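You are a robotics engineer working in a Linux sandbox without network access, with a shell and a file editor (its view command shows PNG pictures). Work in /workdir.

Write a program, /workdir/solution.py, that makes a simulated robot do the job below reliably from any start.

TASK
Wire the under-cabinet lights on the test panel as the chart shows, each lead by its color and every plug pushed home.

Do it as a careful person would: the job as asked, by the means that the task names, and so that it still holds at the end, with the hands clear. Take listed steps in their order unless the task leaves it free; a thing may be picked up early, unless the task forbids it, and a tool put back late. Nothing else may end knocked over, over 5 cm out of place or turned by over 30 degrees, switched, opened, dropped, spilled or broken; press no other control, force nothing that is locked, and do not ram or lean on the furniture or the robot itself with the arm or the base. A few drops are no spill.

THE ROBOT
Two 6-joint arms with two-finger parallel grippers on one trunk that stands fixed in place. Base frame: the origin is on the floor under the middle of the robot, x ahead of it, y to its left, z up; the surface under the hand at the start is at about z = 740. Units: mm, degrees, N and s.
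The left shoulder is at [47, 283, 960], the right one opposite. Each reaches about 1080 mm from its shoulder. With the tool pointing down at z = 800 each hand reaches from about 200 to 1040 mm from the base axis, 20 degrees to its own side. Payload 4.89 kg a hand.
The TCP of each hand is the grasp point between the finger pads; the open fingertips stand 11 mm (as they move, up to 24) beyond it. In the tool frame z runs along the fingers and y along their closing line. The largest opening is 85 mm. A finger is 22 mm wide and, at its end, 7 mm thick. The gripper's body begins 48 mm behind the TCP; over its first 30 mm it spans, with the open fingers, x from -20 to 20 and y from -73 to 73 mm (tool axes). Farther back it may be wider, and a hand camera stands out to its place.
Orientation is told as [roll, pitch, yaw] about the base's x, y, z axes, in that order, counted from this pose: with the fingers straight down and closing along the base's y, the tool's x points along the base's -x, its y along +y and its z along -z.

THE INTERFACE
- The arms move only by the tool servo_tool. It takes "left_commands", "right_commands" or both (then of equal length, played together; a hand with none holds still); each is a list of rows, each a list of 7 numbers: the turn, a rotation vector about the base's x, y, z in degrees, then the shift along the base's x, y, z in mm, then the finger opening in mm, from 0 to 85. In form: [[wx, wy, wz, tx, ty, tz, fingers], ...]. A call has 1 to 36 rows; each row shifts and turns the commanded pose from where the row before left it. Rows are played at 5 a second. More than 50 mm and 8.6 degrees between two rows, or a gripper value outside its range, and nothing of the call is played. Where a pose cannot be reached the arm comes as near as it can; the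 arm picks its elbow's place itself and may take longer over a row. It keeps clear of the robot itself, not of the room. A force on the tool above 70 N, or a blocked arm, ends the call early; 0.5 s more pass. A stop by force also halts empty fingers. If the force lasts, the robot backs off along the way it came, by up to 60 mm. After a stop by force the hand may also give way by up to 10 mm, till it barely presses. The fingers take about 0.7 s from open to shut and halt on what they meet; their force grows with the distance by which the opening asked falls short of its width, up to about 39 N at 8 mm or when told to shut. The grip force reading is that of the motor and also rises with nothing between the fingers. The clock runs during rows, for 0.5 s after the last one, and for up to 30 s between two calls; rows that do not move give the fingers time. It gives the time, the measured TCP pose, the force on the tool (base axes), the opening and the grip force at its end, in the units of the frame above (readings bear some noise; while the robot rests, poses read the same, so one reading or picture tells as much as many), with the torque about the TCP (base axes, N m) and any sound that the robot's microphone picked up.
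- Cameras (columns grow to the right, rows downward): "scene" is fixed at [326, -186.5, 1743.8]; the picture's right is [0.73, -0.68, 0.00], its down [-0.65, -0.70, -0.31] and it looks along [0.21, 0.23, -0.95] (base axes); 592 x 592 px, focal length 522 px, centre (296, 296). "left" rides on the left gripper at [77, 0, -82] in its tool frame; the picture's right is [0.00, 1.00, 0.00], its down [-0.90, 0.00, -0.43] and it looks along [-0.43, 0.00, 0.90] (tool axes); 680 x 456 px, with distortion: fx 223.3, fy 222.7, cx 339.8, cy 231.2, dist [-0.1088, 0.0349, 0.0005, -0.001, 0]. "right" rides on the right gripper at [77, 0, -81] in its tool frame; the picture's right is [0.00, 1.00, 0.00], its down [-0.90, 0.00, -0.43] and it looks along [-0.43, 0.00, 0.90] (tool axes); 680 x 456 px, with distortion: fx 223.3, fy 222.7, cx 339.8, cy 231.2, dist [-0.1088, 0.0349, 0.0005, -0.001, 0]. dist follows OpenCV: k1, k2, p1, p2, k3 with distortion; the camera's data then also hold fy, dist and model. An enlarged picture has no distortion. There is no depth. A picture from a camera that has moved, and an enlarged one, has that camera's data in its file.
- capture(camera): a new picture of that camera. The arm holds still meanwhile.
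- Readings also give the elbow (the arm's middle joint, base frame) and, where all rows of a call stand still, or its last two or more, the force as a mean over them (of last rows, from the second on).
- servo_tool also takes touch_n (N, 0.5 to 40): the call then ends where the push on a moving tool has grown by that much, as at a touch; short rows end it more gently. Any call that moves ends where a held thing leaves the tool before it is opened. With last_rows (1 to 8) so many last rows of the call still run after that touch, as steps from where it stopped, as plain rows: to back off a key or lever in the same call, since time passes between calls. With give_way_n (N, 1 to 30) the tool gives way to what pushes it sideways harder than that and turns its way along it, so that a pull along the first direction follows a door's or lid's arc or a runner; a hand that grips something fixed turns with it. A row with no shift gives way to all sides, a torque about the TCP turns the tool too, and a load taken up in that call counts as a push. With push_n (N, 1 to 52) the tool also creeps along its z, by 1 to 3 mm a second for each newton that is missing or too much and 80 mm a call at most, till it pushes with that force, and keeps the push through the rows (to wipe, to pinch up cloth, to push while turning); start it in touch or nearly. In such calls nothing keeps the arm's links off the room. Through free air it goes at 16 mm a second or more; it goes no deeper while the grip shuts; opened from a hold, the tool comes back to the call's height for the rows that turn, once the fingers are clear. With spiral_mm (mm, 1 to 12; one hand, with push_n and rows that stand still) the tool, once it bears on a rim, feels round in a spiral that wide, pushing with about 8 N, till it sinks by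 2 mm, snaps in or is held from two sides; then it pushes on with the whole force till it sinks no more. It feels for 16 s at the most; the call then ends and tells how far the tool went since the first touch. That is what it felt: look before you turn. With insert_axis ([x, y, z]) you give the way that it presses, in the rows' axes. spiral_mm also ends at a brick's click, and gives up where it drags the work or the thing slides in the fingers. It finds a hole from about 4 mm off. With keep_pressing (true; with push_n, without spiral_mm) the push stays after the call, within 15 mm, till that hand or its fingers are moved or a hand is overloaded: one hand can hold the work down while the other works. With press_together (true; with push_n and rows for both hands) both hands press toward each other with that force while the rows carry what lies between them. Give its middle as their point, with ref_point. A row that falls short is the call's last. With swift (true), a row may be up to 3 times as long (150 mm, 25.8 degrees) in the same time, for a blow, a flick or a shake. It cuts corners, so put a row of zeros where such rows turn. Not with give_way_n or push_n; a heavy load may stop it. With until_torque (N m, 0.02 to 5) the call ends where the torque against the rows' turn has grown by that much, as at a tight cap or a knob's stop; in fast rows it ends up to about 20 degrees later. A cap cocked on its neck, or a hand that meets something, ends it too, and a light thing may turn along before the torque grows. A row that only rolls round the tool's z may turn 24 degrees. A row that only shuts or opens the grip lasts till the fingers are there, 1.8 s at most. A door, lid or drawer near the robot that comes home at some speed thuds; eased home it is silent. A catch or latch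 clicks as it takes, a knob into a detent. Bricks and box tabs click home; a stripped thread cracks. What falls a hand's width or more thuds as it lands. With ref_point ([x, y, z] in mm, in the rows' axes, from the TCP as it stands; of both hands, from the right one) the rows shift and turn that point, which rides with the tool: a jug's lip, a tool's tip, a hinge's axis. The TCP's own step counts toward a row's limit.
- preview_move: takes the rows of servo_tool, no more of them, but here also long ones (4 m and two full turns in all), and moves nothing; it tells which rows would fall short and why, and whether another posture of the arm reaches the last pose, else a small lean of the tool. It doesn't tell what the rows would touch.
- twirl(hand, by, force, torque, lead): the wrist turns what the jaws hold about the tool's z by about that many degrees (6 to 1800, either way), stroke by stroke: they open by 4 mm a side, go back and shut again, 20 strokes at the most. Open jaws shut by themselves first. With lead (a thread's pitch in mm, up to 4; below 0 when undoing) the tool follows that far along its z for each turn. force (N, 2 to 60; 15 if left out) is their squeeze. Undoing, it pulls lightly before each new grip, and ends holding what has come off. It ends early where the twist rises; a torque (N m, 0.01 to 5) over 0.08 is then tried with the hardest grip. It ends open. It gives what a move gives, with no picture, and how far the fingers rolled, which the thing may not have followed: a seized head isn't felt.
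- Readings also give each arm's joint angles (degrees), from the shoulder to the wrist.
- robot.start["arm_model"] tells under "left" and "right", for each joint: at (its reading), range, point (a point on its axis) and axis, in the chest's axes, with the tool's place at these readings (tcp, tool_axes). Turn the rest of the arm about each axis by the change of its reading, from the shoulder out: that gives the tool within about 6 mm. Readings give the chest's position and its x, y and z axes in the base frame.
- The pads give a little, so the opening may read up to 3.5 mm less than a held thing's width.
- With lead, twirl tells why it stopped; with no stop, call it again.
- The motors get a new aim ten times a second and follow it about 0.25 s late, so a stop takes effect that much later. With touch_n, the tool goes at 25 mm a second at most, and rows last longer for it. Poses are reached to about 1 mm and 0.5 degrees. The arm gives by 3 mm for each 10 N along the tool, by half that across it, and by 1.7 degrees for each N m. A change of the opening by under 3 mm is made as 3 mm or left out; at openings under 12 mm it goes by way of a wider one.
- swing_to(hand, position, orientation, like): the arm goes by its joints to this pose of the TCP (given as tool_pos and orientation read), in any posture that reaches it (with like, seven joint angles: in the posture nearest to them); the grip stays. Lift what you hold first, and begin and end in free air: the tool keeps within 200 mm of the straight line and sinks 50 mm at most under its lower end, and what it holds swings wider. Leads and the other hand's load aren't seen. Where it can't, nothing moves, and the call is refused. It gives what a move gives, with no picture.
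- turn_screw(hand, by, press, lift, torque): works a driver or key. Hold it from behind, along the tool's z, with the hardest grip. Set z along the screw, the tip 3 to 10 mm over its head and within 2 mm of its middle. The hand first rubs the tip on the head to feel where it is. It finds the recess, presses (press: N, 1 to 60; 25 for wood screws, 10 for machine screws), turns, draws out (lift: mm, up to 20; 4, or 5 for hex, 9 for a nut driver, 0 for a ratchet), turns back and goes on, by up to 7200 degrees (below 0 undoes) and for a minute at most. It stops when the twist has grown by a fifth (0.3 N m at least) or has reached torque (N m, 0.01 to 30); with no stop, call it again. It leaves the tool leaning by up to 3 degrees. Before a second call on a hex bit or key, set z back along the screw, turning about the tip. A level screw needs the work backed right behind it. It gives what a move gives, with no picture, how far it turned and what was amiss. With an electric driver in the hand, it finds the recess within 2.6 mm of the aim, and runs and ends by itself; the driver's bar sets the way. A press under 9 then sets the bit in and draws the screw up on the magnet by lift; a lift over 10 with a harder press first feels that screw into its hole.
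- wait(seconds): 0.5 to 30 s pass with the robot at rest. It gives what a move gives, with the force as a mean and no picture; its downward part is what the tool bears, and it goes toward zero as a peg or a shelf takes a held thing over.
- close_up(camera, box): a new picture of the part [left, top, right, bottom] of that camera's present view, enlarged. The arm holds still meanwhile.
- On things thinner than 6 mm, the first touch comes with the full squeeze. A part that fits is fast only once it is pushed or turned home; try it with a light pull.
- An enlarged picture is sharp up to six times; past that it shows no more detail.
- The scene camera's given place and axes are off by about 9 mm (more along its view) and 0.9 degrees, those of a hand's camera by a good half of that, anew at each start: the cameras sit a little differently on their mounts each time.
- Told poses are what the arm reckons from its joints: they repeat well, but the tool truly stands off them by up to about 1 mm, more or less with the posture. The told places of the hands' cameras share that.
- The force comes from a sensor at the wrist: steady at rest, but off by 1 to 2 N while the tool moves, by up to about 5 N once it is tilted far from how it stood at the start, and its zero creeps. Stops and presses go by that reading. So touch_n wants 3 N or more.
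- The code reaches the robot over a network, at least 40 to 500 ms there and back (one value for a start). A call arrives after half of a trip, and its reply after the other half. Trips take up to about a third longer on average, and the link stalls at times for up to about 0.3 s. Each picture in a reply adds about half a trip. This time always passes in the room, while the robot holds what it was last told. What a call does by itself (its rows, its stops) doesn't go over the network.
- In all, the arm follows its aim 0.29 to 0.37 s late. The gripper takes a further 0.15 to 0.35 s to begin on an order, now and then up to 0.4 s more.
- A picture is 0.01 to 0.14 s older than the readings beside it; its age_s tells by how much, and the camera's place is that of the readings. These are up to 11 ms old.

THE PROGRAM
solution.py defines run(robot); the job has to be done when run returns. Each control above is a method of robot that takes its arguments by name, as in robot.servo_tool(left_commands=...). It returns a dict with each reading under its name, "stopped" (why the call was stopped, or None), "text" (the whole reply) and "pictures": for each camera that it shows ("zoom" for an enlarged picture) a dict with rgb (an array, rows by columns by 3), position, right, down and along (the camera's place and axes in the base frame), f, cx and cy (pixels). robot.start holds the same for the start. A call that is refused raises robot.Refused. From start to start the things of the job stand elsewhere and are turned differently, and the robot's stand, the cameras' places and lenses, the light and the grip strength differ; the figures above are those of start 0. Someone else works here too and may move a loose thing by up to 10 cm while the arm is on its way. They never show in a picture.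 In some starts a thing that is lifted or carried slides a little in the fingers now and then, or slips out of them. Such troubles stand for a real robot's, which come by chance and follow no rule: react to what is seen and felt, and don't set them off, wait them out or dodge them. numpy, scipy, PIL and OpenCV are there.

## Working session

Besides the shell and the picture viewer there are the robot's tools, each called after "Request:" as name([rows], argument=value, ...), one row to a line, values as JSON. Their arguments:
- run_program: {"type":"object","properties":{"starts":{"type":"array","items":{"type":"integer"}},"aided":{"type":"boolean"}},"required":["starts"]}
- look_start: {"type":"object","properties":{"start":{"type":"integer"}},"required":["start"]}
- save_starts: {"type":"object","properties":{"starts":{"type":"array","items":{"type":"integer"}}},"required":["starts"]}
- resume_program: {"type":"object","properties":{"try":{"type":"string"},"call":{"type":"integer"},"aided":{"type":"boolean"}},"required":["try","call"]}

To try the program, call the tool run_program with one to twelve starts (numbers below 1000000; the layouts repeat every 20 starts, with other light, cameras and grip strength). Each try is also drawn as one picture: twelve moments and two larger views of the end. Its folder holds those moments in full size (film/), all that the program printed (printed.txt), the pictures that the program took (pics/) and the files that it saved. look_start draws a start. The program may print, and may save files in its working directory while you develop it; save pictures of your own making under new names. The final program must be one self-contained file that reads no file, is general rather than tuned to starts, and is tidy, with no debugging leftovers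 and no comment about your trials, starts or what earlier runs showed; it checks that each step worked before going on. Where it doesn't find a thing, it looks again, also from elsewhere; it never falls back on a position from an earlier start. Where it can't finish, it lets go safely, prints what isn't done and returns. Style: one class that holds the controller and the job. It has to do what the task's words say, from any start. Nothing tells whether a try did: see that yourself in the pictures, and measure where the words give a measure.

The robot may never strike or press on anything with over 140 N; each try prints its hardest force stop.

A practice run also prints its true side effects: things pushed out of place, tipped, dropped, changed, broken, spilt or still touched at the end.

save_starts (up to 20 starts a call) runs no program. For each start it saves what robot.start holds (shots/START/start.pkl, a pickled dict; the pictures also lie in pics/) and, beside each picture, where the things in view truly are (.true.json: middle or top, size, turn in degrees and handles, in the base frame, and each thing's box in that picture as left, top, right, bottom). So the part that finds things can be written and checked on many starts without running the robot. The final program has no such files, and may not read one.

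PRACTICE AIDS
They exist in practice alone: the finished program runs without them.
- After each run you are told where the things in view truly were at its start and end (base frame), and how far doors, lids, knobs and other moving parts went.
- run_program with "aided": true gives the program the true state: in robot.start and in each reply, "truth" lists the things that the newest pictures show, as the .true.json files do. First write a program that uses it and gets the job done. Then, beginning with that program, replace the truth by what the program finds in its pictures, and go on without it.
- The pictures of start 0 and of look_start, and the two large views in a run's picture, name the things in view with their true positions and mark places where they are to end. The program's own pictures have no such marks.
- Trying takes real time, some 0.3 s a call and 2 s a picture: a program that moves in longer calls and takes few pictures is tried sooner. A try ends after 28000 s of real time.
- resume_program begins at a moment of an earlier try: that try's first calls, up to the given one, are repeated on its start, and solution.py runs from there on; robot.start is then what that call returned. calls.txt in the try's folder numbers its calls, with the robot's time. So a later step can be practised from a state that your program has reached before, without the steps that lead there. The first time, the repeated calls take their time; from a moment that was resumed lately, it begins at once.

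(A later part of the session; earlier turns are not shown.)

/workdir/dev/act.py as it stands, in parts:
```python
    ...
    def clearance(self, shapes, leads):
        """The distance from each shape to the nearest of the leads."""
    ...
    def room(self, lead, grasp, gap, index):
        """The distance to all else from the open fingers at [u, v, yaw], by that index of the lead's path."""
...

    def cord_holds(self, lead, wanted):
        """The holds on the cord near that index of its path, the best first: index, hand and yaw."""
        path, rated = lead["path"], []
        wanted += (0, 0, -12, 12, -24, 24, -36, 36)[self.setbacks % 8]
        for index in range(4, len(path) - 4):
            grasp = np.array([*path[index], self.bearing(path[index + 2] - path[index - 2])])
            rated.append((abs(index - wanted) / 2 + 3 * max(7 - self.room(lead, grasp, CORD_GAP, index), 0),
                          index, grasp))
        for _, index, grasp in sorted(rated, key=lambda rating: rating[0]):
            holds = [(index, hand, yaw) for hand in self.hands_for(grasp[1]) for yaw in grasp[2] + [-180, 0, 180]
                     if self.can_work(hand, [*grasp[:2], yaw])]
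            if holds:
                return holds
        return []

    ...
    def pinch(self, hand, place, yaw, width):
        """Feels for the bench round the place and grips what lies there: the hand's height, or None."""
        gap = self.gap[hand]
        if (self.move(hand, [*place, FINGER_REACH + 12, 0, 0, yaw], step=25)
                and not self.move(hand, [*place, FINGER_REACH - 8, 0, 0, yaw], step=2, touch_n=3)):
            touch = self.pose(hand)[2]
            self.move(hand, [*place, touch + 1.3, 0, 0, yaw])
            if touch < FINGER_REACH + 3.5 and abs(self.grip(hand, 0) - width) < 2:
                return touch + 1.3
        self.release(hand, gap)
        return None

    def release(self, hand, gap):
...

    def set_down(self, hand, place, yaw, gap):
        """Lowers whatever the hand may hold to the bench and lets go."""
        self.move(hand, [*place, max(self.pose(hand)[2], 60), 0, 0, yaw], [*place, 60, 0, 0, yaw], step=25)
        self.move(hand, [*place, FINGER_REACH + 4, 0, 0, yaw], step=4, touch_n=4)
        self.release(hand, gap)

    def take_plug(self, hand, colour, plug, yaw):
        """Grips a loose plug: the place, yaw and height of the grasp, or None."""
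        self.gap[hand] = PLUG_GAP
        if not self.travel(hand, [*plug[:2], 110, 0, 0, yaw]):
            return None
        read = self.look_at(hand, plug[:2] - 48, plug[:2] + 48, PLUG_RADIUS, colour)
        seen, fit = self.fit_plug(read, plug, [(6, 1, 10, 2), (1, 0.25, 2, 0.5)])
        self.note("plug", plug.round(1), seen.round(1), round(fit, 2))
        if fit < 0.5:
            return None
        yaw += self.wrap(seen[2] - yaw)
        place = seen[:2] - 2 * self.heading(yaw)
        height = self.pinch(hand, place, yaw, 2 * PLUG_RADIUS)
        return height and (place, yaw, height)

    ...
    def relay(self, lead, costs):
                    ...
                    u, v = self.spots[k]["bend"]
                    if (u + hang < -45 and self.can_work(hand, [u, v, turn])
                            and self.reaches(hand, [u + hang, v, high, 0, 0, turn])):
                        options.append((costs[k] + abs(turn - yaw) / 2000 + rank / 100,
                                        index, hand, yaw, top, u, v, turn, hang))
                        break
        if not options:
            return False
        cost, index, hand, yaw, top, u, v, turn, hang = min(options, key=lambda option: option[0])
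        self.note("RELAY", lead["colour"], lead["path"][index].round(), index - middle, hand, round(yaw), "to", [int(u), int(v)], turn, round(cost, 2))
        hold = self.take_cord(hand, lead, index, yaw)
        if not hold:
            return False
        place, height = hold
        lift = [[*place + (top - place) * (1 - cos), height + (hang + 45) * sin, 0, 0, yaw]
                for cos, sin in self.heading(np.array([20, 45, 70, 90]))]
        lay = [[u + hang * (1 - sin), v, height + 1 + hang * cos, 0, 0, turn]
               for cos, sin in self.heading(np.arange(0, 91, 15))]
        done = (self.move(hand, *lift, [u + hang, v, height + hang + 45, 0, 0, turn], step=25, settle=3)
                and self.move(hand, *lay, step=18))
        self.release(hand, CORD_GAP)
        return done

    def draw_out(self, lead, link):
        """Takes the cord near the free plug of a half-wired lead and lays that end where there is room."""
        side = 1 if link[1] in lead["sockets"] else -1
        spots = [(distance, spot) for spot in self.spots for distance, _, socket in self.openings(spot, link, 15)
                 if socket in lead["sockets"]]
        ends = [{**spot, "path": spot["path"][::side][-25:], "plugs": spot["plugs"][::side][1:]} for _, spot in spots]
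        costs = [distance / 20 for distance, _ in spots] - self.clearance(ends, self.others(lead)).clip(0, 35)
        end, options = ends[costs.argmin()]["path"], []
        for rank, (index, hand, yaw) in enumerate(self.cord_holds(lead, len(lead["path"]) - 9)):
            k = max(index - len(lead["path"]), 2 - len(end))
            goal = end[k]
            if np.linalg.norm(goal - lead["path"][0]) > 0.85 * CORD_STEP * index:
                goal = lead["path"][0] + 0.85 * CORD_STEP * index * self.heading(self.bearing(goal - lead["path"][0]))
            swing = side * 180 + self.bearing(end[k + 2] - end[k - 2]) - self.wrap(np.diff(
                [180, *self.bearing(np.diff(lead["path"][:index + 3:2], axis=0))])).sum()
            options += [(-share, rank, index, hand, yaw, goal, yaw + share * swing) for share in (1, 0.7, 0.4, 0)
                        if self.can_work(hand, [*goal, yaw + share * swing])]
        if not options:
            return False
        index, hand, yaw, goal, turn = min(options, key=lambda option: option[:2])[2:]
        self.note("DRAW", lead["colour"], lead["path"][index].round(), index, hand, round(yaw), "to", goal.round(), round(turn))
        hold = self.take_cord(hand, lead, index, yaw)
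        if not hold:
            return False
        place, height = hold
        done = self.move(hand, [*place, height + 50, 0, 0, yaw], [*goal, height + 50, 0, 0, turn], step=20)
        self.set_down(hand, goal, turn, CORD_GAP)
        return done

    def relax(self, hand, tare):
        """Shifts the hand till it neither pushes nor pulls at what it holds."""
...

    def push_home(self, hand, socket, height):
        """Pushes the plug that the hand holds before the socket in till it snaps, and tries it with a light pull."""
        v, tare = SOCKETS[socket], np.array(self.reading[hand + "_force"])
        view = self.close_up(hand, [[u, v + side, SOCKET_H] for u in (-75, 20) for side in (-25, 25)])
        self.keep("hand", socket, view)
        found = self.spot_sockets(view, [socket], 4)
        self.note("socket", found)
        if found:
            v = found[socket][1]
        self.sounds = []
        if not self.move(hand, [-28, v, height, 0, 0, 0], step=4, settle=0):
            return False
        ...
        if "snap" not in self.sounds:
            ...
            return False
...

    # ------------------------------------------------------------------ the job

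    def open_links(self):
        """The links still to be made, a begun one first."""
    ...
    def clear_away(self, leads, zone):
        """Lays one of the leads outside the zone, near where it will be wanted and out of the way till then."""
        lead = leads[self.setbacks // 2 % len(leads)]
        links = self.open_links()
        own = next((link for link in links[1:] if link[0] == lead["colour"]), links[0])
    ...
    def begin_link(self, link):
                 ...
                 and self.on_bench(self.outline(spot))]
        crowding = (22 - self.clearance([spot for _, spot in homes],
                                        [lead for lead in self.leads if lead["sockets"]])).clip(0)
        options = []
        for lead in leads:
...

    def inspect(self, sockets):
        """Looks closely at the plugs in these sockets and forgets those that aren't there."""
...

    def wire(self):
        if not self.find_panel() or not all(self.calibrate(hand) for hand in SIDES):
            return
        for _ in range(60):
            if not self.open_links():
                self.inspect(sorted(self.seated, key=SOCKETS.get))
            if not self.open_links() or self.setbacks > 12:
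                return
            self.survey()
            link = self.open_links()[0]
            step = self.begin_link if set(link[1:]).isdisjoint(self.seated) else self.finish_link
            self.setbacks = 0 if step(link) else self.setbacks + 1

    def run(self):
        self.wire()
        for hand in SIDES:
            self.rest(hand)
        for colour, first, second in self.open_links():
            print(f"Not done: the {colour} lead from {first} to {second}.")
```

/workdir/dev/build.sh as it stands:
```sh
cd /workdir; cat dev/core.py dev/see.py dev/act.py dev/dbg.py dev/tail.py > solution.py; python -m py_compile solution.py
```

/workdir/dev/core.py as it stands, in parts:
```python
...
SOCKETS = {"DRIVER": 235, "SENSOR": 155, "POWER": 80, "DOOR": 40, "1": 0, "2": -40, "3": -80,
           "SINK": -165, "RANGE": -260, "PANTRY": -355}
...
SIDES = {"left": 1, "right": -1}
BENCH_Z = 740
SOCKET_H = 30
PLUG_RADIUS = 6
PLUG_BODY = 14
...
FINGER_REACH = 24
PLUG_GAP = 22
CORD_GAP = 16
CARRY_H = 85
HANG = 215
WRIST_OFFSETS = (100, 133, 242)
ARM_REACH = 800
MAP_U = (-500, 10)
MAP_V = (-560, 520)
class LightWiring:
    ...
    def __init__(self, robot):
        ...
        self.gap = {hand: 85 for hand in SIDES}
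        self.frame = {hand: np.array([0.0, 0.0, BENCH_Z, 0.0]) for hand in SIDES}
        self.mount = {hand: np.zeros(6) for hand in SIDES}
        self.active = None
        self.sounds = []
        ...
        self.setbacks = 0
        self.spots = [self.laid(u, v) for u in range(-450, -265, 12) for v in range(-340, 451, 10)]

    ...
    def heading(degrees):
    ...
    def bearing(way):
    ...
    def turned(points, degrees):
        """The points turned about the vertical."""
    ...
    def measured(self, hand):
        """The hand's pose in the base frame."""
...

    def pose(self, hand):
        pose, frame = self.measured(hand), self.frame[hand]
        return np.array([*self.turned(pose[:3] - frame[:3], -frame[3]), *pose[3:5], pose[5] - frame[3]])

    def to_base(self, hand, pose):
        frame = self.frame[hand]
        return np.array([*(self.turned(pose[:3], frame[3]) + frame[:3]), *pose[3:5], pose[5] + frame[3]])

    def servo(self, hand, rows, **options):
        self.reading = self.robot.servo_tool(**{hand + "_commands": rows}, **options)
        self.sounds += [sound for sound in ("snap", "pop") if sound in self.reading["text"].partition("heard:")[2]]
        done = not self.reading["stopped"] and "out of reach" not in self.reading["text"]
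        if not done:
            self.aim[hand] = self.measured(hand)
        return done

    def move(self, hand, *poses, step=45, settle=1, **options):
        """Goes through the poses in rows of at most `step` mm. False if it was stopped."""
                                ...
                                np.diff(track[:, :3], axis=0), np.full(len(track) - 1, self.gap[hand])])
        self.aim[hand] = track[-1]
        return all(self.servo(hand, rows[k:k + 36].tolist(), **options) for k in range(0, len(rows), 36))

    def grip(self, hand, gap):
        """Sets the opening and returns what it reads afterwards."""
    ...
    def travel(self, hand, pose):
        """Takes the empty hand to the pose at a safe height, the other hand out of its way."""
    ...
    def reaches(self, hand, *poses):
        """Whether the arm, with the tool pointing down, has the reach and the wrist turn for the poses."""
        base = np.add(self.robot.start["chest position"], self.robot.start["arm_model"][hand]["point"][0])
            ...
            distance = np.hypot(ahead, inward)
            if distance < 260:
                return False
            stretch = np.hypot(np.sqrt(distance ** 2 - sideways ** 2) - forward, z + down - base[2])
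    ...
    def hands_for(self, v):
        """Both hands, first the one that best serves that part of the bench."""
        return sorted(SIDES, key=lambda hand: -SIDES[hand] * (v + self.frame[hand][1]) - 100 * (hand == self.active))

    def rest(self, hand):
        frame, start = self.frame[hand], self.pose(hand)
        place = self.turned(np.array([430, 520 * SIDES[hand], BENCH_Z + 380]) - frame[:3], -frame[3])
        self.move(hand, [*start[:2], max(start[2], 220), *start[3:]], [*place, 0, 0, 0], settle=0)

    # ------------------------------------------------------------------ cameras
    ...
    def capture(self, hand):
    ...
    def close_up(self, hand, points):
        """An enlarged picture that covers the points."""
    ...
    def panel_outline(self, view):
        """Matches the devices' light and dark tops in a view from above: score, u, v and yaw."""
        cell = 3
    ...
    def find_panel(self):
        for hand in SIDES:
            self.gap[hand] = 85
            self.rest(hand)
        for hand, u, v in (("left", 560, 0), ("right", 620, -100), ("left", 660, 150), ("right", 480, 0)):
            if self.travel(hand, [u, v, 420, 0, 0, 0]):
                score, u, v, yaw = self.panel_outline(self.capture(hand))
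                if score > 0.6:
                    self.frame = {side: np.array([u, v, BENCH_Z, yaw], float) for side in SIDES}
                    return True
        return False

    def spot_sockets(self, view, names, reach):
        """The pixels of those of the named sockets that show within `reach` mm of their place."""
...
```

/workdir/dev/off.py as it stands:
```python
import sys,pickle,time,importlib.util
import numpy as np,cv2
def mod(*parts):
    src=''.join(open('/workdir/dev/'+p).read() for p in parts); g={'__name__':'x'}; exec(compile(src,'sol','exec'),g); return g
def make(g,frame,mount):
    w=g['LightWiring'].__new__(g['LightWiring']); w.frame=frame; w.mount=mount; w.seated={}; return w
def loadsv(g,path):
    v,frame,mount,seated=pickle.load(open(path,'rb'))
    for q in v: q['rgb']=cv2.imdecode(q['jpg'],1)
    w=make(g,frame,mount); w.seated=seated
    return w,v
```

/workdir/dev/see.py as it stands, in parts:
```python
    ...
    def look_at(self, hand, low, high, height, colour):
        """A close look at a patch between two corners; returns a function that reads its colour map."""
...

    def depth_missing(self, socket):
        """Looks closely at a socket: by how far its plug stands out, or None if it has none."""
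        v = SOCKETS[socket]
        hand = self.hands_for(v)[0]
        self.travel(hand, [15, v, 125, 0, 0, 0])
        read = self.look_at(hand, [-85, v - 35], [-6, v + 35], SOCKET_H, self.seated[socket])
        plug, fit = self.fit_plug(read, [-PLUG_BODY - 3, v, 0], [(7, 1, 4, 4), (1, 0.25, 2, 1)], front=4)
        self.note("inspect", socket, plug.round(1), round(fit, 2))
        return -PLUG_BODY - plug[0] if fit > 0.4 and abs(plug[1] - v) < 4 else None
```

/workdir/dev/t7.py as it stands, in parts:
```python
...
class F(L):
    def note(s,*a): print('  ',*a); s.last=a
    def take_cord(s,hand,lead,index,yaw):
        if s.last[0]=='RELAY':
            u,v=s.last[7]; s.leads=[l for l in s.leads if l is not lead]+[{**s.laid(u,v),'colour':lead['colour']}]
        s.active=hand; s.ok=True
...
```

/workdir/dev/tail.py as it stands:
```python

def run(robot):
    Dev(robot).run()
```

```bash
cd /workdir/dev && mkdir -p old && cp core.py see.py act.py dbg.py old/ && python - <<'EOF'
import re
def sub(f,a,b,n=1):
    s=open(f).read(); assert s.count(a)>=1,(f,a); assert n!=1 or s.count(a)==1,(f,a,s.count(a)); open(f,'w').write(s.replace(a,b))
# ---- core
sub('core.py','''        self.sounds += [sound for sound in ("snap", "pop") if sound in self.reading["text"].partition("heard:")[2]]
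        done = not self.reading["stopped"] and "out of reach" not in self.reading["text"]
        if not done:
            self.aim[hand] = self.measured(hand)
        return done
''','''        text = self.reading["text"]
        self.sounds += [sound for sound in ("snap", "pop") if sound in text.partition("heard:")[2]]
        astray = (np.linalg.norm((self.measured(hand) - self.aim[hand])[:3]) > 5
                  and np.linalg.norm(self.reading[hand + "_force"]) < 8)
        if self.reading["stopped"] or "out of reach" in text or astray:
            self.aim[hand] = self.measured(hand)
            return False
        return True
''')
sub('core.py','''    def servo(self, hand, rows, **options):
''','''    def servo(self, hand, rows, **options):
        """Plays rows that lead to the hand's aim. False if it fell short; the aim is then where it stands."""
''')
sub('core.py','''        self.aim[hand] = track[-1]
        return all(self.servo(hand, rows[k:k + 36].tolist(), **options) for k in range(0, len(rows), 36))
''','''        for first in range(0, len(rows), 36):
            self.aim[hand] = track[min(first + 36, len(rows))]
            if not self.servo(hand, rows[first:first + 36].tolist(), **options):
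                return False
        return True
''')
sub('core.py','''            if distance < 260:
''','''            if distance < 260 or np.hypot(ahead, y + base[1]) < 340:
''')
sub('core.py','''        """Whether the arm, with the tool pointing down, has the reach and the wrist turn for the poses."""''',
'''        """Whether the arm reaches the poses, with the tool pointing down and clear of the other arm."""''')
sub('core.py','''        return sorted(SIDES, key=lambda hand: -SIDES[hand] * (v + self.frame[hand][1]) - 100 * (hand == self.active))
''','''        return sorted(SIDES, key=lambda hand: -SIDES[hand] * (v + self.frame[hand][1]) - 100 * (hand == self.active),
                      reverse=self.setbacks % 3 == 2)
''')
sub('core.py','''        """Both hands, first the one that best serves that part of the bench."""''',
'''        """Both hands, first the one that best serves that part of the bench, unless that keeps failing."""''')
sub('core.py','range(-450, -265, 12)','range(-426, -265, 12)')
sub('core.py','''        for hand in SIDES:
            self.gap[hand] = 85
            self.rest(hand)
        for hand, u, v in (("left", 560, 0), ("right", 620, -100), ("left", 660, 150), ("right", 480, 0)):
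            if self.travel(hand, [u, v, 420, 0, 0, 0]):
                score, u, v, yaw = self.panel_outline(self.capture(hand))
                if score > 0.6:
                    self.frame = {side: np.array([u, v, BENCH_Z, yaw], float) for side in SIDES}
                    return True
        return False
''','''        """Finds the panel's frame for both hands, looking from elsewhere till it succeeds."""
        for hand in SIDES:
            self.rest(hand)
        for hand, x, y in (("left", 560, 0), ("right", 620, -100), ("left", 660, 150), ("right", 480, 0)):
            self.set_frame(0, 0, 0)
            self.travel(hand, [x, y, 420, 0, 0, 0])
            score, *frame = self.panel_outline(self.capture(hand))
            if score > 0.6:
                self.set_frame(*frame)
                if all(self.calibrate(side) for side in SIDES):
                    return True
        return False

    def set_frame(self, x, y, yaw):
        for hand in SIDES:
            self.frame[hand], self.mount[hand] = np.array([x, y, BENCH_Z, yaw], float), np.zeros(6)
''')
sub('core.py','''        self.frame = {hand: np.array([0.0, 0.0, BENCH_Z, 0.0]) for hand in SIDES}
        self.mount = {hand: np.zeros(6) for hand in SIDES}
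''','''        self.frame, self.mount = {}, {}
        self.set_frame(0, 0, 0)
''')
sub('core.py','score, u, v and yaw."""','score, x, y and yaw."""')
sub('core.py','''    def pose(self, hand):
        pose, frame = self.measured(hand), self.frame[hand]
        return np.array([*self.turned(pose[:3] - frame[:3], -frame[3]), *pose[3:5], pose[5] - frame[3]])
''','''    def pose(self, hand):
        return self.from_base(hand, self.measured(hand))

    def from_base(self, hand, pose):
        frame = self.frame[hand]
        return np.array([*self.turned(pose[:3] - frame[:3], -frame[3]), *pose[3:5], pose[5] - frame[3]])
''')
sub('core.py','''        frame, start = self.frame[hand], self.pose(hand)
        place = self.turned(np.array([430, 520 * SIDES[hand], BENCH_Z + 380]) - frame[:3], -frame[3])
        self.move(hand, [*start[:2], max(start[2], 220), *start[3:]], [*place, 0, 0, 0], settle=0)
''','''        start, place = self.pose(hand), self.from_base(hand, np.array([430, 520 * SIDES[hand], BENCH_Z + 380, 0, 0, 0]))
        self.move(hand, [*start[:2], max(start[2], 220), *start[3:]], place, settle=0)
''')
# ---- see
sub('see.py','''    def depth_missing(self, socket):
        """Looks closely at a socket: by how far its plug stands out, or None if it has none."""
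        v = SOCKETS[socket]
        hand = self.hands_for(v)[0]
        self.travel(hand, [15, v, 125, 0, 0, 0])
        read = self.look_at(hand, [-85, v - 35], [-6, v + 35], SOCKET_H, self.seated[socket])
        plug, fit = self.fit_plug(read, [-PLUG_BODY - 3, v, 0], [(7, 1, 4, 4), (1, 0.25, 2, 1)], front=4)
        self.note("inspect", socket, plug.round(1), round(fit, 2))
''','''    def depth_missing(self, hand, socket, colour):
        """Looks closely at a socket: by how far a plug of that colour stands out of it, or None if none shows."""
        v = SOCKETS[socket]
        self.travel(hand, [15, v, 125, 0, 0, 0])
        read = self.look_at(hand, [-85, v - 35], [-6, v + 35], SOCKET_H, colour)
        plug, fit = self.fit_plug(read, [-PLUG_BODY - 4, v, 0], [(8, 1, 4, 4), (1, 0.25, 2, 1)], front=4)
''')
# ---- act
s=open('act.py').read(); s=re.sub(r'\n *self\.(note|keep)\(.*','',s); open('act.py','w').write(s)
sub('act.py','''    def cord_holds(self, lead, wanted):
        """The holds on the cord near that index of its path, the best first: index, hand and yaw."""
        path, rated = lead["path"], []
        wanted += (0, 0, -12, 12, -24, 24, -36, 36)[self.setbacks % 8]
        for index in range(4, len(path) - 4):
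            grasp = np.array([*path[index], self.bearing(path[index + 2] - path[index - 2])])
            rated.append((abs(index - wanted) / 2 + 3 * max(7 - self.room(lead, grasp, CORD_GAP, index), 0),
                          index, grasp))
        for _, index, grasp in sorted(rated, key=lambda rating: rating[0]):
''','''    def cord_grasps(self, lead, wanted):
        """The grasps on the cord as (cost, index, [u, v, yaw]), first those near that index and with room."""
        path, rated = lead["path"], []
        for index in range(4, len(path) - 4):
            grasp = np.array([*path[index], self.bearing(path[index + 2] - path[index - 2])])
            cramp = max(7 - self.room(lead, grasp, CORD_GAP, index), 0)
            rated.append((abs(index - wanted) / 2 + 3 * cramp, index, grasp))
        return sorted(rated, key=lambda rating: rating[0])

    def cord_holds(self, lead, wanted):
        """The ways to take the cord near that index of its path, the best first: index, hand and yaw."""
        wanted += (0, 0, -12, 12, -24, 24, -36, 36)[self.setbacks % 8]
        for _, index, grasp in self.cord_grasps(lead, wanted):
''')
sub('act.py','FINGER_REACH - 8, 0, 0, yaw], step=2, touch_n=3','FINGER_REACH - 12, 0, 0, yaw], step=2, touch_n=3')
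sub('act.py','''    def set_down(self, hand, place, yaw, gap):
        """Lowers whatever the hand may hold to the bench and lets go."""
        self.move(hand, [*place, max(self.pose(hand)[2], 60), 0, 0, yaw], [*place, 60, 0, 0, yaw], step=25)
        self.move(hand, [*place, FINGER_REACH + 4, 0, 0, yaw], step=4, touch_n=4)
''','''    def set_down(self, hand, place, yaw, height, gap):
        """Lowers whatever the hand may hold to the bench and lets go."""
        self.move(hand, *([*place, h, 0, 0, yaw] for h in (max(self.pose(hand)[2], 55), 55)), step=25)
        self.move(hand, [*place, height + 0.5, 0, 0, yaw], step=4, touch_n=4)
''')
sub('act.py','[(6, 1, 10, 2), (1, 0.25, 2, 0.5)]','[(9, 1, 10, 2), (1, 0.25, 2, 0.5)]')
sub('act.py','cost, index, hand, yaw, top, u, v, turn, hang = min(options, key=lambda option: option[0])','index, hand, yaw, top, u, v, turn, hang = min(options, key=lambda option: option[0])[1:]')
sub('act.py','''        done = (self.move(hand, *lift, [u + hang, v, height + hang + 45, 0, 0, turn], step=25, settle=3)
                and self.move(hand, *lay, step=18))
''','''        self.move(hand, *lift, [u + hang, v, height + hang + 45, 0, 0, turn], step=25, settle=3)
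        done = not self.reading["stopped"] and self.move(hand, *lay, step=18)
''')
sub('act.py','''[*place, height + 50, 0, 0, yaw], [*goal, height + 50, 0, 0, turn], step=20)
        self.set_down(hand, goal, turn, CORD_GAP)''','''[*place, height + 35, 0, 0, yaw], [*goal, height + 35, 0, 0, turn], step=20)
        self.set_down(hand, goal, turn, height, CORD_GAP)''')
s=open('act.py').read()
a=s.index('    def push_home('); b=s.index('    # ------------------------------------------------------------------ the job')
s=s[:a]+'''    def holds_fast(self, hand, tare):
        """Tries the plug that the hand has pushed in with a light pull."""
        self.relax(hand, tare)
        seat, heard = np.array([*self.from_base(hand, self.aim[hand])[:3], 0, 0, 0]), len(self.sounds)
        if self.move(hand, seat - [5, 0, 0, 0, 0, 0], step=0.3, touch_n=3) or "pop" in self.sounds[heard:]:
            return False
        self.move(hand, seat + [0.5, 0, 0, 0, 0, 0], step=1)
        return True

    def push_home(self, hand, socket, height):
        """Pushes the plug that the hand holds before the socket in till it snaps, feeling for the hole if need be."""
        v, tare, heard = SOCKETS[socket], np.array(self.reading[hand + "_force"]), len(self.sounds)
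        view = self.close_up(hand, [[u, v + side, SOCKET_H] for u in (-75, 20) for side in (-25, 25)])
        found = self.spot_sockets(view, [socket], 4)
        if found:
            v = found[socket][1]
        if not self.move(hand, [-28, v, height, 0, 0, 0], step=4, settle=0):
            return False
        self.move(hand, [PUSH_U, v, height, 0, 0, 0], step=1.5, touch_n=20)
        if "snap" not in self.sounds[heard:]:
            self.move(hand, [-29, v, height, 0, 0, 0], step=4)
            self.servo(hand, [[0] * 7] * 3, push_n=26, spiral_mm=5, insert_axis=[*self.heading(self.frame[hand][3]), 0])
            self.aim[hand] = self.measured(hand)
            if "snap" not in self.sounds[heard:]:
                return False
            self.move(hand, [*self.pose(hand)[:3] - [1.5, 0, 1], 0, 0, 0], settle=2)
        return self.holds_fast(hand, tare)

    def plug_in(self, hand, lead, k, yaw, socket):
        """Takes one of the lead's loose plugs and puts it into the socket, or else back."""
        hold = self.take_plug(hand, lead["colour"], lead["plugs"][k], yaw)
        if not hold:
            return False
        (place, yaw, height), v = hold, SOCKETS[socket]
        level = height + SOCKET_H - PLUG_RADIUS - 0.3
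        if (self.move(hand, [*place, CARRY_H, 0, 0, yaw], [-45, v, CARRY_H, 0, 0, 0], [-37, v, level, 0, 0, 0],
                      step=22, settle=2) and self.push_home(hand, socket, level)):
            self.release(hand, PLUG_GAP)
            self.seated[socket] = lead["colour"]
            return True
        u, v, h, _, _, turn = self.pose(hand)
        self.move(hand, [min(u, -45), v, h, 0, 0, turn], [min(u, -45), v, CARRY_H, 0, 0, turn], step=10)
        self.set_down(hand, place, yaw, height, PLUG_GAP)
        return self.inspect(socket, lead["colour"])

    def press_in(self, hand, socket, missing):
        """Feels for a plug that stands out of the socket by that much and pushes it home. False if there is none."""
        u, v, h = -PLUG_BODY - 1 - max(missing, 0), SOCKETS[socket], FINGER_REACH + SOCKET_H - PLUG_RADIUS + 1
        self.gap[hand] = PLUG_GAP
        held = (self.travel(hand, [u, v, 90, 0, 0, 0]) and self.move(hand, [u, v, h, 0, 0, 0], step=4, touch_n=4)
                and abs(self.grip(hand, 0) - 2 * PLUG_RADIUS) < 2)
        if held:
            tare = np.array(self.reading[hand + "_force"])
            self.move(hand, [PUSH_U, v, h, 0, 0, 0], step=1.5, touch_n=20)
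            held = self.holds_fast(hand, tare)
        self.release(hand, PLUG_GAP)
        return held

    def inspect(self, socket, colour):
        """Makes sure whether a plug is home in the socket: by sight, and by feel where that isn't as expected."""
        hand = self.hands_for(SOCKETS[socket])[0]
        missing = self.depth_missing(hand, socket, colour)
        if socket in self.seated and missing is not None and missing < 2:
            return True
        if (socket in self.seated or missing is not None) and self.press_in(hand, socket, missing or 0):
            self.seated[socket] = colour
        else:
            self.seated.pop(socket, None)
        return socket in self.seated

'''+s[b:]
a=s.index('    def inspect(self, sockets):')
s=s[:a]+'''    def wire(self):
        """Looks and takes one step at a time till every plug is seen to be home, or nothing helps."""
        for _ in range(70):
            if "pop" in self.sounds or not self.open_links():
                for socket in sorted(self.seated, key=SOCKETS.get):
                    self.inspect(socket, self.seated[socket])
            if not self.open_links() or self.setbacks > 15:
                return
            self.sounds = []
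            self.survey()
            link = self.open_links()[0]
            step = self.begin_link if set(link[1:]).isdisjoint(self.seated) else self.finish_link
            self.setbacks = 0 if step(link) else self.setbacks + 1

    def run(self):
        try:
            if self.find_panel():
                self.wire()
            else:
                print("The panel wasn't found.")
        except self.robot.Refused as refusal:
            print(f"The robot refused a call: {refusal}")
            self.aim = {hand: self.measured(hand) for hand in SIDES}
        for hand in SIDES:
            self.release(hand, max(self.gap[hand], PLUG_GAP))
            self.rest(hand)
        for colour, first, second in self.open_links():
            print(f"Not done: the {colour} lead from {first} to {second}.")
'''
open('act.py','w').write(s)
sub('core.py','CARRY_H = 85\n','CARRY_H = 85\nPUSH_U = -9.5\n')
sub('act.py','''        lead = leads[self.setbacks // 2 % len(leads)]
''','''        leads = sorted(leads, key=lambda lead: self.cord_grasps(lead, len(lead["path"]) // 2)[0][0])
        lead = leads[self.setbacks // 2 % len(leads)]
''')
sub('act.py','''        crowding = (22 - self.clearance([spot for _, spot in homes],
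                                        [lead for lead in self.leads if lead["sockets"]])).clip(0)
''','''        gaps = self.clearance([spot for _, spot in homes], [lead for lead in self.leads if lead["sockets"]])
        crowding = (22 - gaps).clip(0) + (38 - gaps).clip(0) / 100
''')
EOF
cat > dbg.py <<'EOF'

import pickle,sys
def say(*a):
    with open('log.txt','a') as f: print(*a,file=f)
def draw(w,m,leads):
    im=np.dstack([m['white']+m['yellow'],m['white']+m['yellow'],m['white']+m['black']]).clip(0,1)*200+40*m['bench'][...,None]
    im=im.astype(np.uint8).copy()
    px=lambda p:np.round((np.array(p)[...,:2]-[MAP_U[0],MAP_V[0]])[...,::-1]).astype(np.int32)
    for k,l in enumerate(leads):
        cv2.polylines(im,[px(l['path'])],False,[(0,255,0),(255,0,255),(0,200,255),(255,128,0),(255,0,0)][k%5],1)
        for p in l['plugs']: cv2.line(im,px(p),px(p[:2]+30*w.heading(p[2])),(255,0,0),2)
    return im[::-1,::-1,::-1].copy()
def pack(q): return {k:x for k,x in q.items() if k!='rgb'}|{'jpg':cv2.imencode('.png',q['rgb'])[1]}
class Dev(LightWiring):
    ns=0; nk=0; calls=0
    def note(s,*a): say(f"{s.reading['time']:.0f}",*a)
    def servo(s,hand,rows,**o):
        aim=s.aim[hand].copy()
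        ok=super().servo(hand,rows,**o); r=s.reading
        extra=[l[:150] for l in r['text'].split('\n') if not l.startswith(('left_','right_','chest','time','left joints','right joints'))]
        say(f"  {r['time']:.0f} {hand[0]} n{len(rows)}",s.pose(hand).round(1).tolist(),r[hand+'_force'],'gap',r[hand+'_finger_gap'],f"e{np.linalg.norm((aim-s.measured(hand))[:3]):.1f}",o or '',*extra,'ASTRAY' if not ok and not r['stopped'] and 'out of reach' not in r['text'] else '')
        return ok
    def overlook(s,hand):
        v=super().overlook(hand); s.ns+=1
        pickle.dump(([pack(q) for q in v],s.frame,s.mount,dict(s.seated)),open(f'sv{s.ns:02d}.pkl','wb'))
        return v
    def survey(s):
        super().survey()
        cv2.imwrite(f'sv{s.ns:02d}.png',draw(s,s.maps,s.leads))
        pickle.dump((s.frame,s.mount,dict(s.seated),s.leads,s.maps['bench'],s.setbacks,s.active),open(f'st{s.ns:02d}.pkl','wb'))
        s.note(f'SURVEY {s.ns} sb{s.setbacks}',' | '.join(f"{l['colour'][0]} {'>'.join(l['sockets'])} c{l['cost']:.0f} {[p.round().astype(int).tolist() for p in l['plugs']]}" for l in s.leads))
    def take_cord(s,hand,lead,index,yaw):
        f=sys._getframe(1); L=f.f_locals
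        if f.f_code.co_name=='relay': s.note('RELAY',lead['colour'],lead['path'][index].round(),index-L['middle'],hand,round(yaw),'to',[int(L['u']),int(L['v'])],L['turn'])
        else: s.note('DRAW',lead['colour'],lead['path'][index].round(),index,hand,round(yaw),'to',L['goal'].round(),round(L['turn']))
        r=super().take_cord(hand,lead,index,yaw); s.note('cord',r and (r[0]-lead['path'][index]).round(1)); return r
    def plug_in(s,hand,lead,k,yaw,socket):
        s.note('PLUG',lead['colour'],lead['plugs'][k].round(),round(yaw),hand,socket)
        return super().plug_in(hand,lead,k,yaw,socket)
    def fit_plug(s,read,guess,*a,**k):
        r=super().fit_plug(read,guess,*a,**k); n=sys._getframe(1).f_code.co_name
        if n!='find_plugs': s.note('plug' if n=='take_plug' else 'inspect',np.round(guess,1),r[0].round(1),round(r[1],2))
        return r
    def press_in(s,hand,socket,missing):
        r=super().press_in(hand,socket,missing); s.note('PRESS',socket,missing,r); return r
    def calibrate(s,hand):
        r=super().calibrate(hand); s.note('calib',hand,r,s.frame[hand].round(1),s.mount[hand].round(1)); return r
EOF
printf '\n\ndef run(robot):\n    LightWiring(robot).run()\n' > tail_final.py
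cat > final.sh <<'EOF'
cd /workdir; cat dev/core.py dev/see.py dev/act.py dev/tail_final.py > solution.py; python -m py_compile solution.py
EOF
sh build.sh; awk 'length>120{print FILENAME": "FNR": "length}' core.py see.py act.py; python -m pyflakes ../solution.py 2>&1 | head; grep -n "note\|keep(" core.py see.py act.py
```

```text
python3.13: No module named pyflakes
```

```bash
cd /workdir/dev && python - <<'EOF'
s=open('act.py').read()
a='''        hand = self.hands_for(SOCKETS[socket])[0]
        missing ='''
b='''        v = SOCKETS[socket]
        hand = max(self.hands_for(v), key=lambda hand: self.reaches(hand, [15, v, SOCKET_H, 0, 0, 0]))
        missing ='''
assert a in s; open('act.py','w').write(s.replace(a,b))
s=open('t7.py').read()
s=s.replace('''    def note(s,*a): print('  ',*a); s.last=a
''','').replace('''        if s.last[0]=='RELAY':
            u,v=s.last[7];''','''        fr=sys._getframe(1); LL=fr.f_locals; print('  ',fr.f_code.co_name,lead['colour'],lead['path'][index].round(),index,hand,round(yaw),LL.get('u'),LL.get('v'))
        if fr.f_code.co_name=='relay':
            u,v=LL['u'],LL['v'];''')
open('t7.py','w').write(s)
EOF
sh build.sh; cd ..; timeout 550 python dev/t7.py runs/009_start20/sv01.pkl runs/009_start22/sv01.pkl runs/008_start3/sv01.pkl 2>&1 | awk '/^      /{printf " [%s %s]\n",$1,$2;next}{printf "%s",$0}'
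```

```text
runs/009_start20/sv01.pkl   relay yellow [-224. -152.] 47 left -108 -270 280 [0.9 True]
   PLUG white [ -81. -359.  -23.] -23 right PANTRY [0.4 True]
   PLUG white [ -63. -279.  -19.] -19 right 3 [0.0 True]
   relay white [-233.   30.] 47 left -92 -306 -30 [0.5 True]
   PLUG white [-141    3    0] 0 left 1 [0.3 True]
   PLUG white [-141  -63    0] 0 right RANGE [0.0 True]
   relay white [-294.   94.] 46 left -62 -354 0 [0.4 True]
   PLUG white [-189   33    0] 0 left 2 [0.2 True]
   PLUG white [-189  -33    0] 0 right SINK [0.0 True]
   relay black [-230.  127.] 46 left -95 -342 410 [0.6 True]
   relay yellow [-270.  278.] 47 left -88 -270 160 [0.4 True]
   PLUG yellow [-105  193    0] 0 left SENSOR [0.2 True]
   PLUG yellow [-105  127    0] 0 left DOOR [0.0 True]
   relay black [-342.  408.] 47 left -88 -270 240 [0.4 True]
   PLUG black [-105  273    0] 0 left DRIVER [0.1 True]
   PLUG black [-105  207    0] 0 left POWER [0.0 True]
runs/009_start22/sv01.pkl   relay white [-222.  -43.] 47 left -77 -330 290 [1.0 True]
   relay yellow [-261. -187.] 46 left -84 -270 430 [0.9 True]
   PLUG white [-149. -367.  -15.] -15 right PANTRY [0.4 True]
   PLUG white [-131. -285.  -11.] -11 left 3 [0.0 True]
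   relay black [-297.  -67.] 46 left -64 -426 -220 [0.7 True]
   relay white [-248.  173.] 47 left -83 -270 10 [0.5 True]
   PLUG white [-105   43    0] 0 left 1 [0.3 True]
   PLUG white [-105  -23    0] 0 right RANGE [0.0 True]
   relay white [-330.  288.] 47 left -88 -354 0 [0.4 True]
   PLUG white [-189   33    0] 0 left 2 [0.2 True]
   PLUG white [-189  -33    0] 0 left SINK [0.0 True]
   relay yellow [-270.  428.] 47 left -88 -270 160 [0.4 True]
   PLUG yellow [-105  193    0] 0 left SENSOR [0.2 True]
   PLUG yellow [-105  127    0] 0 left DOOR [0.0 True]
   relay black [-426. -222.] 47 left -88 -270 240 [0.5 True]
   PLUG black [-105  273    0] 0 left DRIVER [0.1 True]
   PLUG black [-105  207    0] 0 left POWER [0.0 True]
runs/008_start3/sv01.pkl   relay white [-251.  -87.] 46 right -57 -330 -10 [0.9 True]
   relay yellow [-274. -241.] 46 left -76 -306 300 [0.9 True]
   PLUG white [ -47. -388.    5.] 5 right PANTRY [0.4 True]
   PLUG white [ -60. -304.    9.] 9 right 3 [0.0 True]
   PLUG white [-165   23    0] 0 right 1 [0.3 True]
   PLUG white [-165  -43    0] 0 right RANGE [0.0 True]
   relay white [-229.  186.] 47 left -89 -366 -10 [0.4 True]
   PLUG white [-201   23    0] 0 right 2 [0.2 True]
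   PLUG white [-201  -43    0] 0 right SINK [0.0 True]
   relay black [-226.  115.] 46 left -92 -270 450 [0.6 True]
   relay yellow [-306.  298.] 47 left -88 -270 160 [0.4 True]
   PLUG yellow [-105  193    0] 0 left SENSOR [0.2 True]
   PLUG yellow [-105  127    0] 0 left DOOR [0.0 True]
   relay black [-270.  448.] 47 left -88 -270 240 [0.4 True]
   PLUG black [-105  273    0] 0 left DRIVER [0.2 True]
   PLUG black [-105  207    0] 0 left POWER [0.0 True]
```

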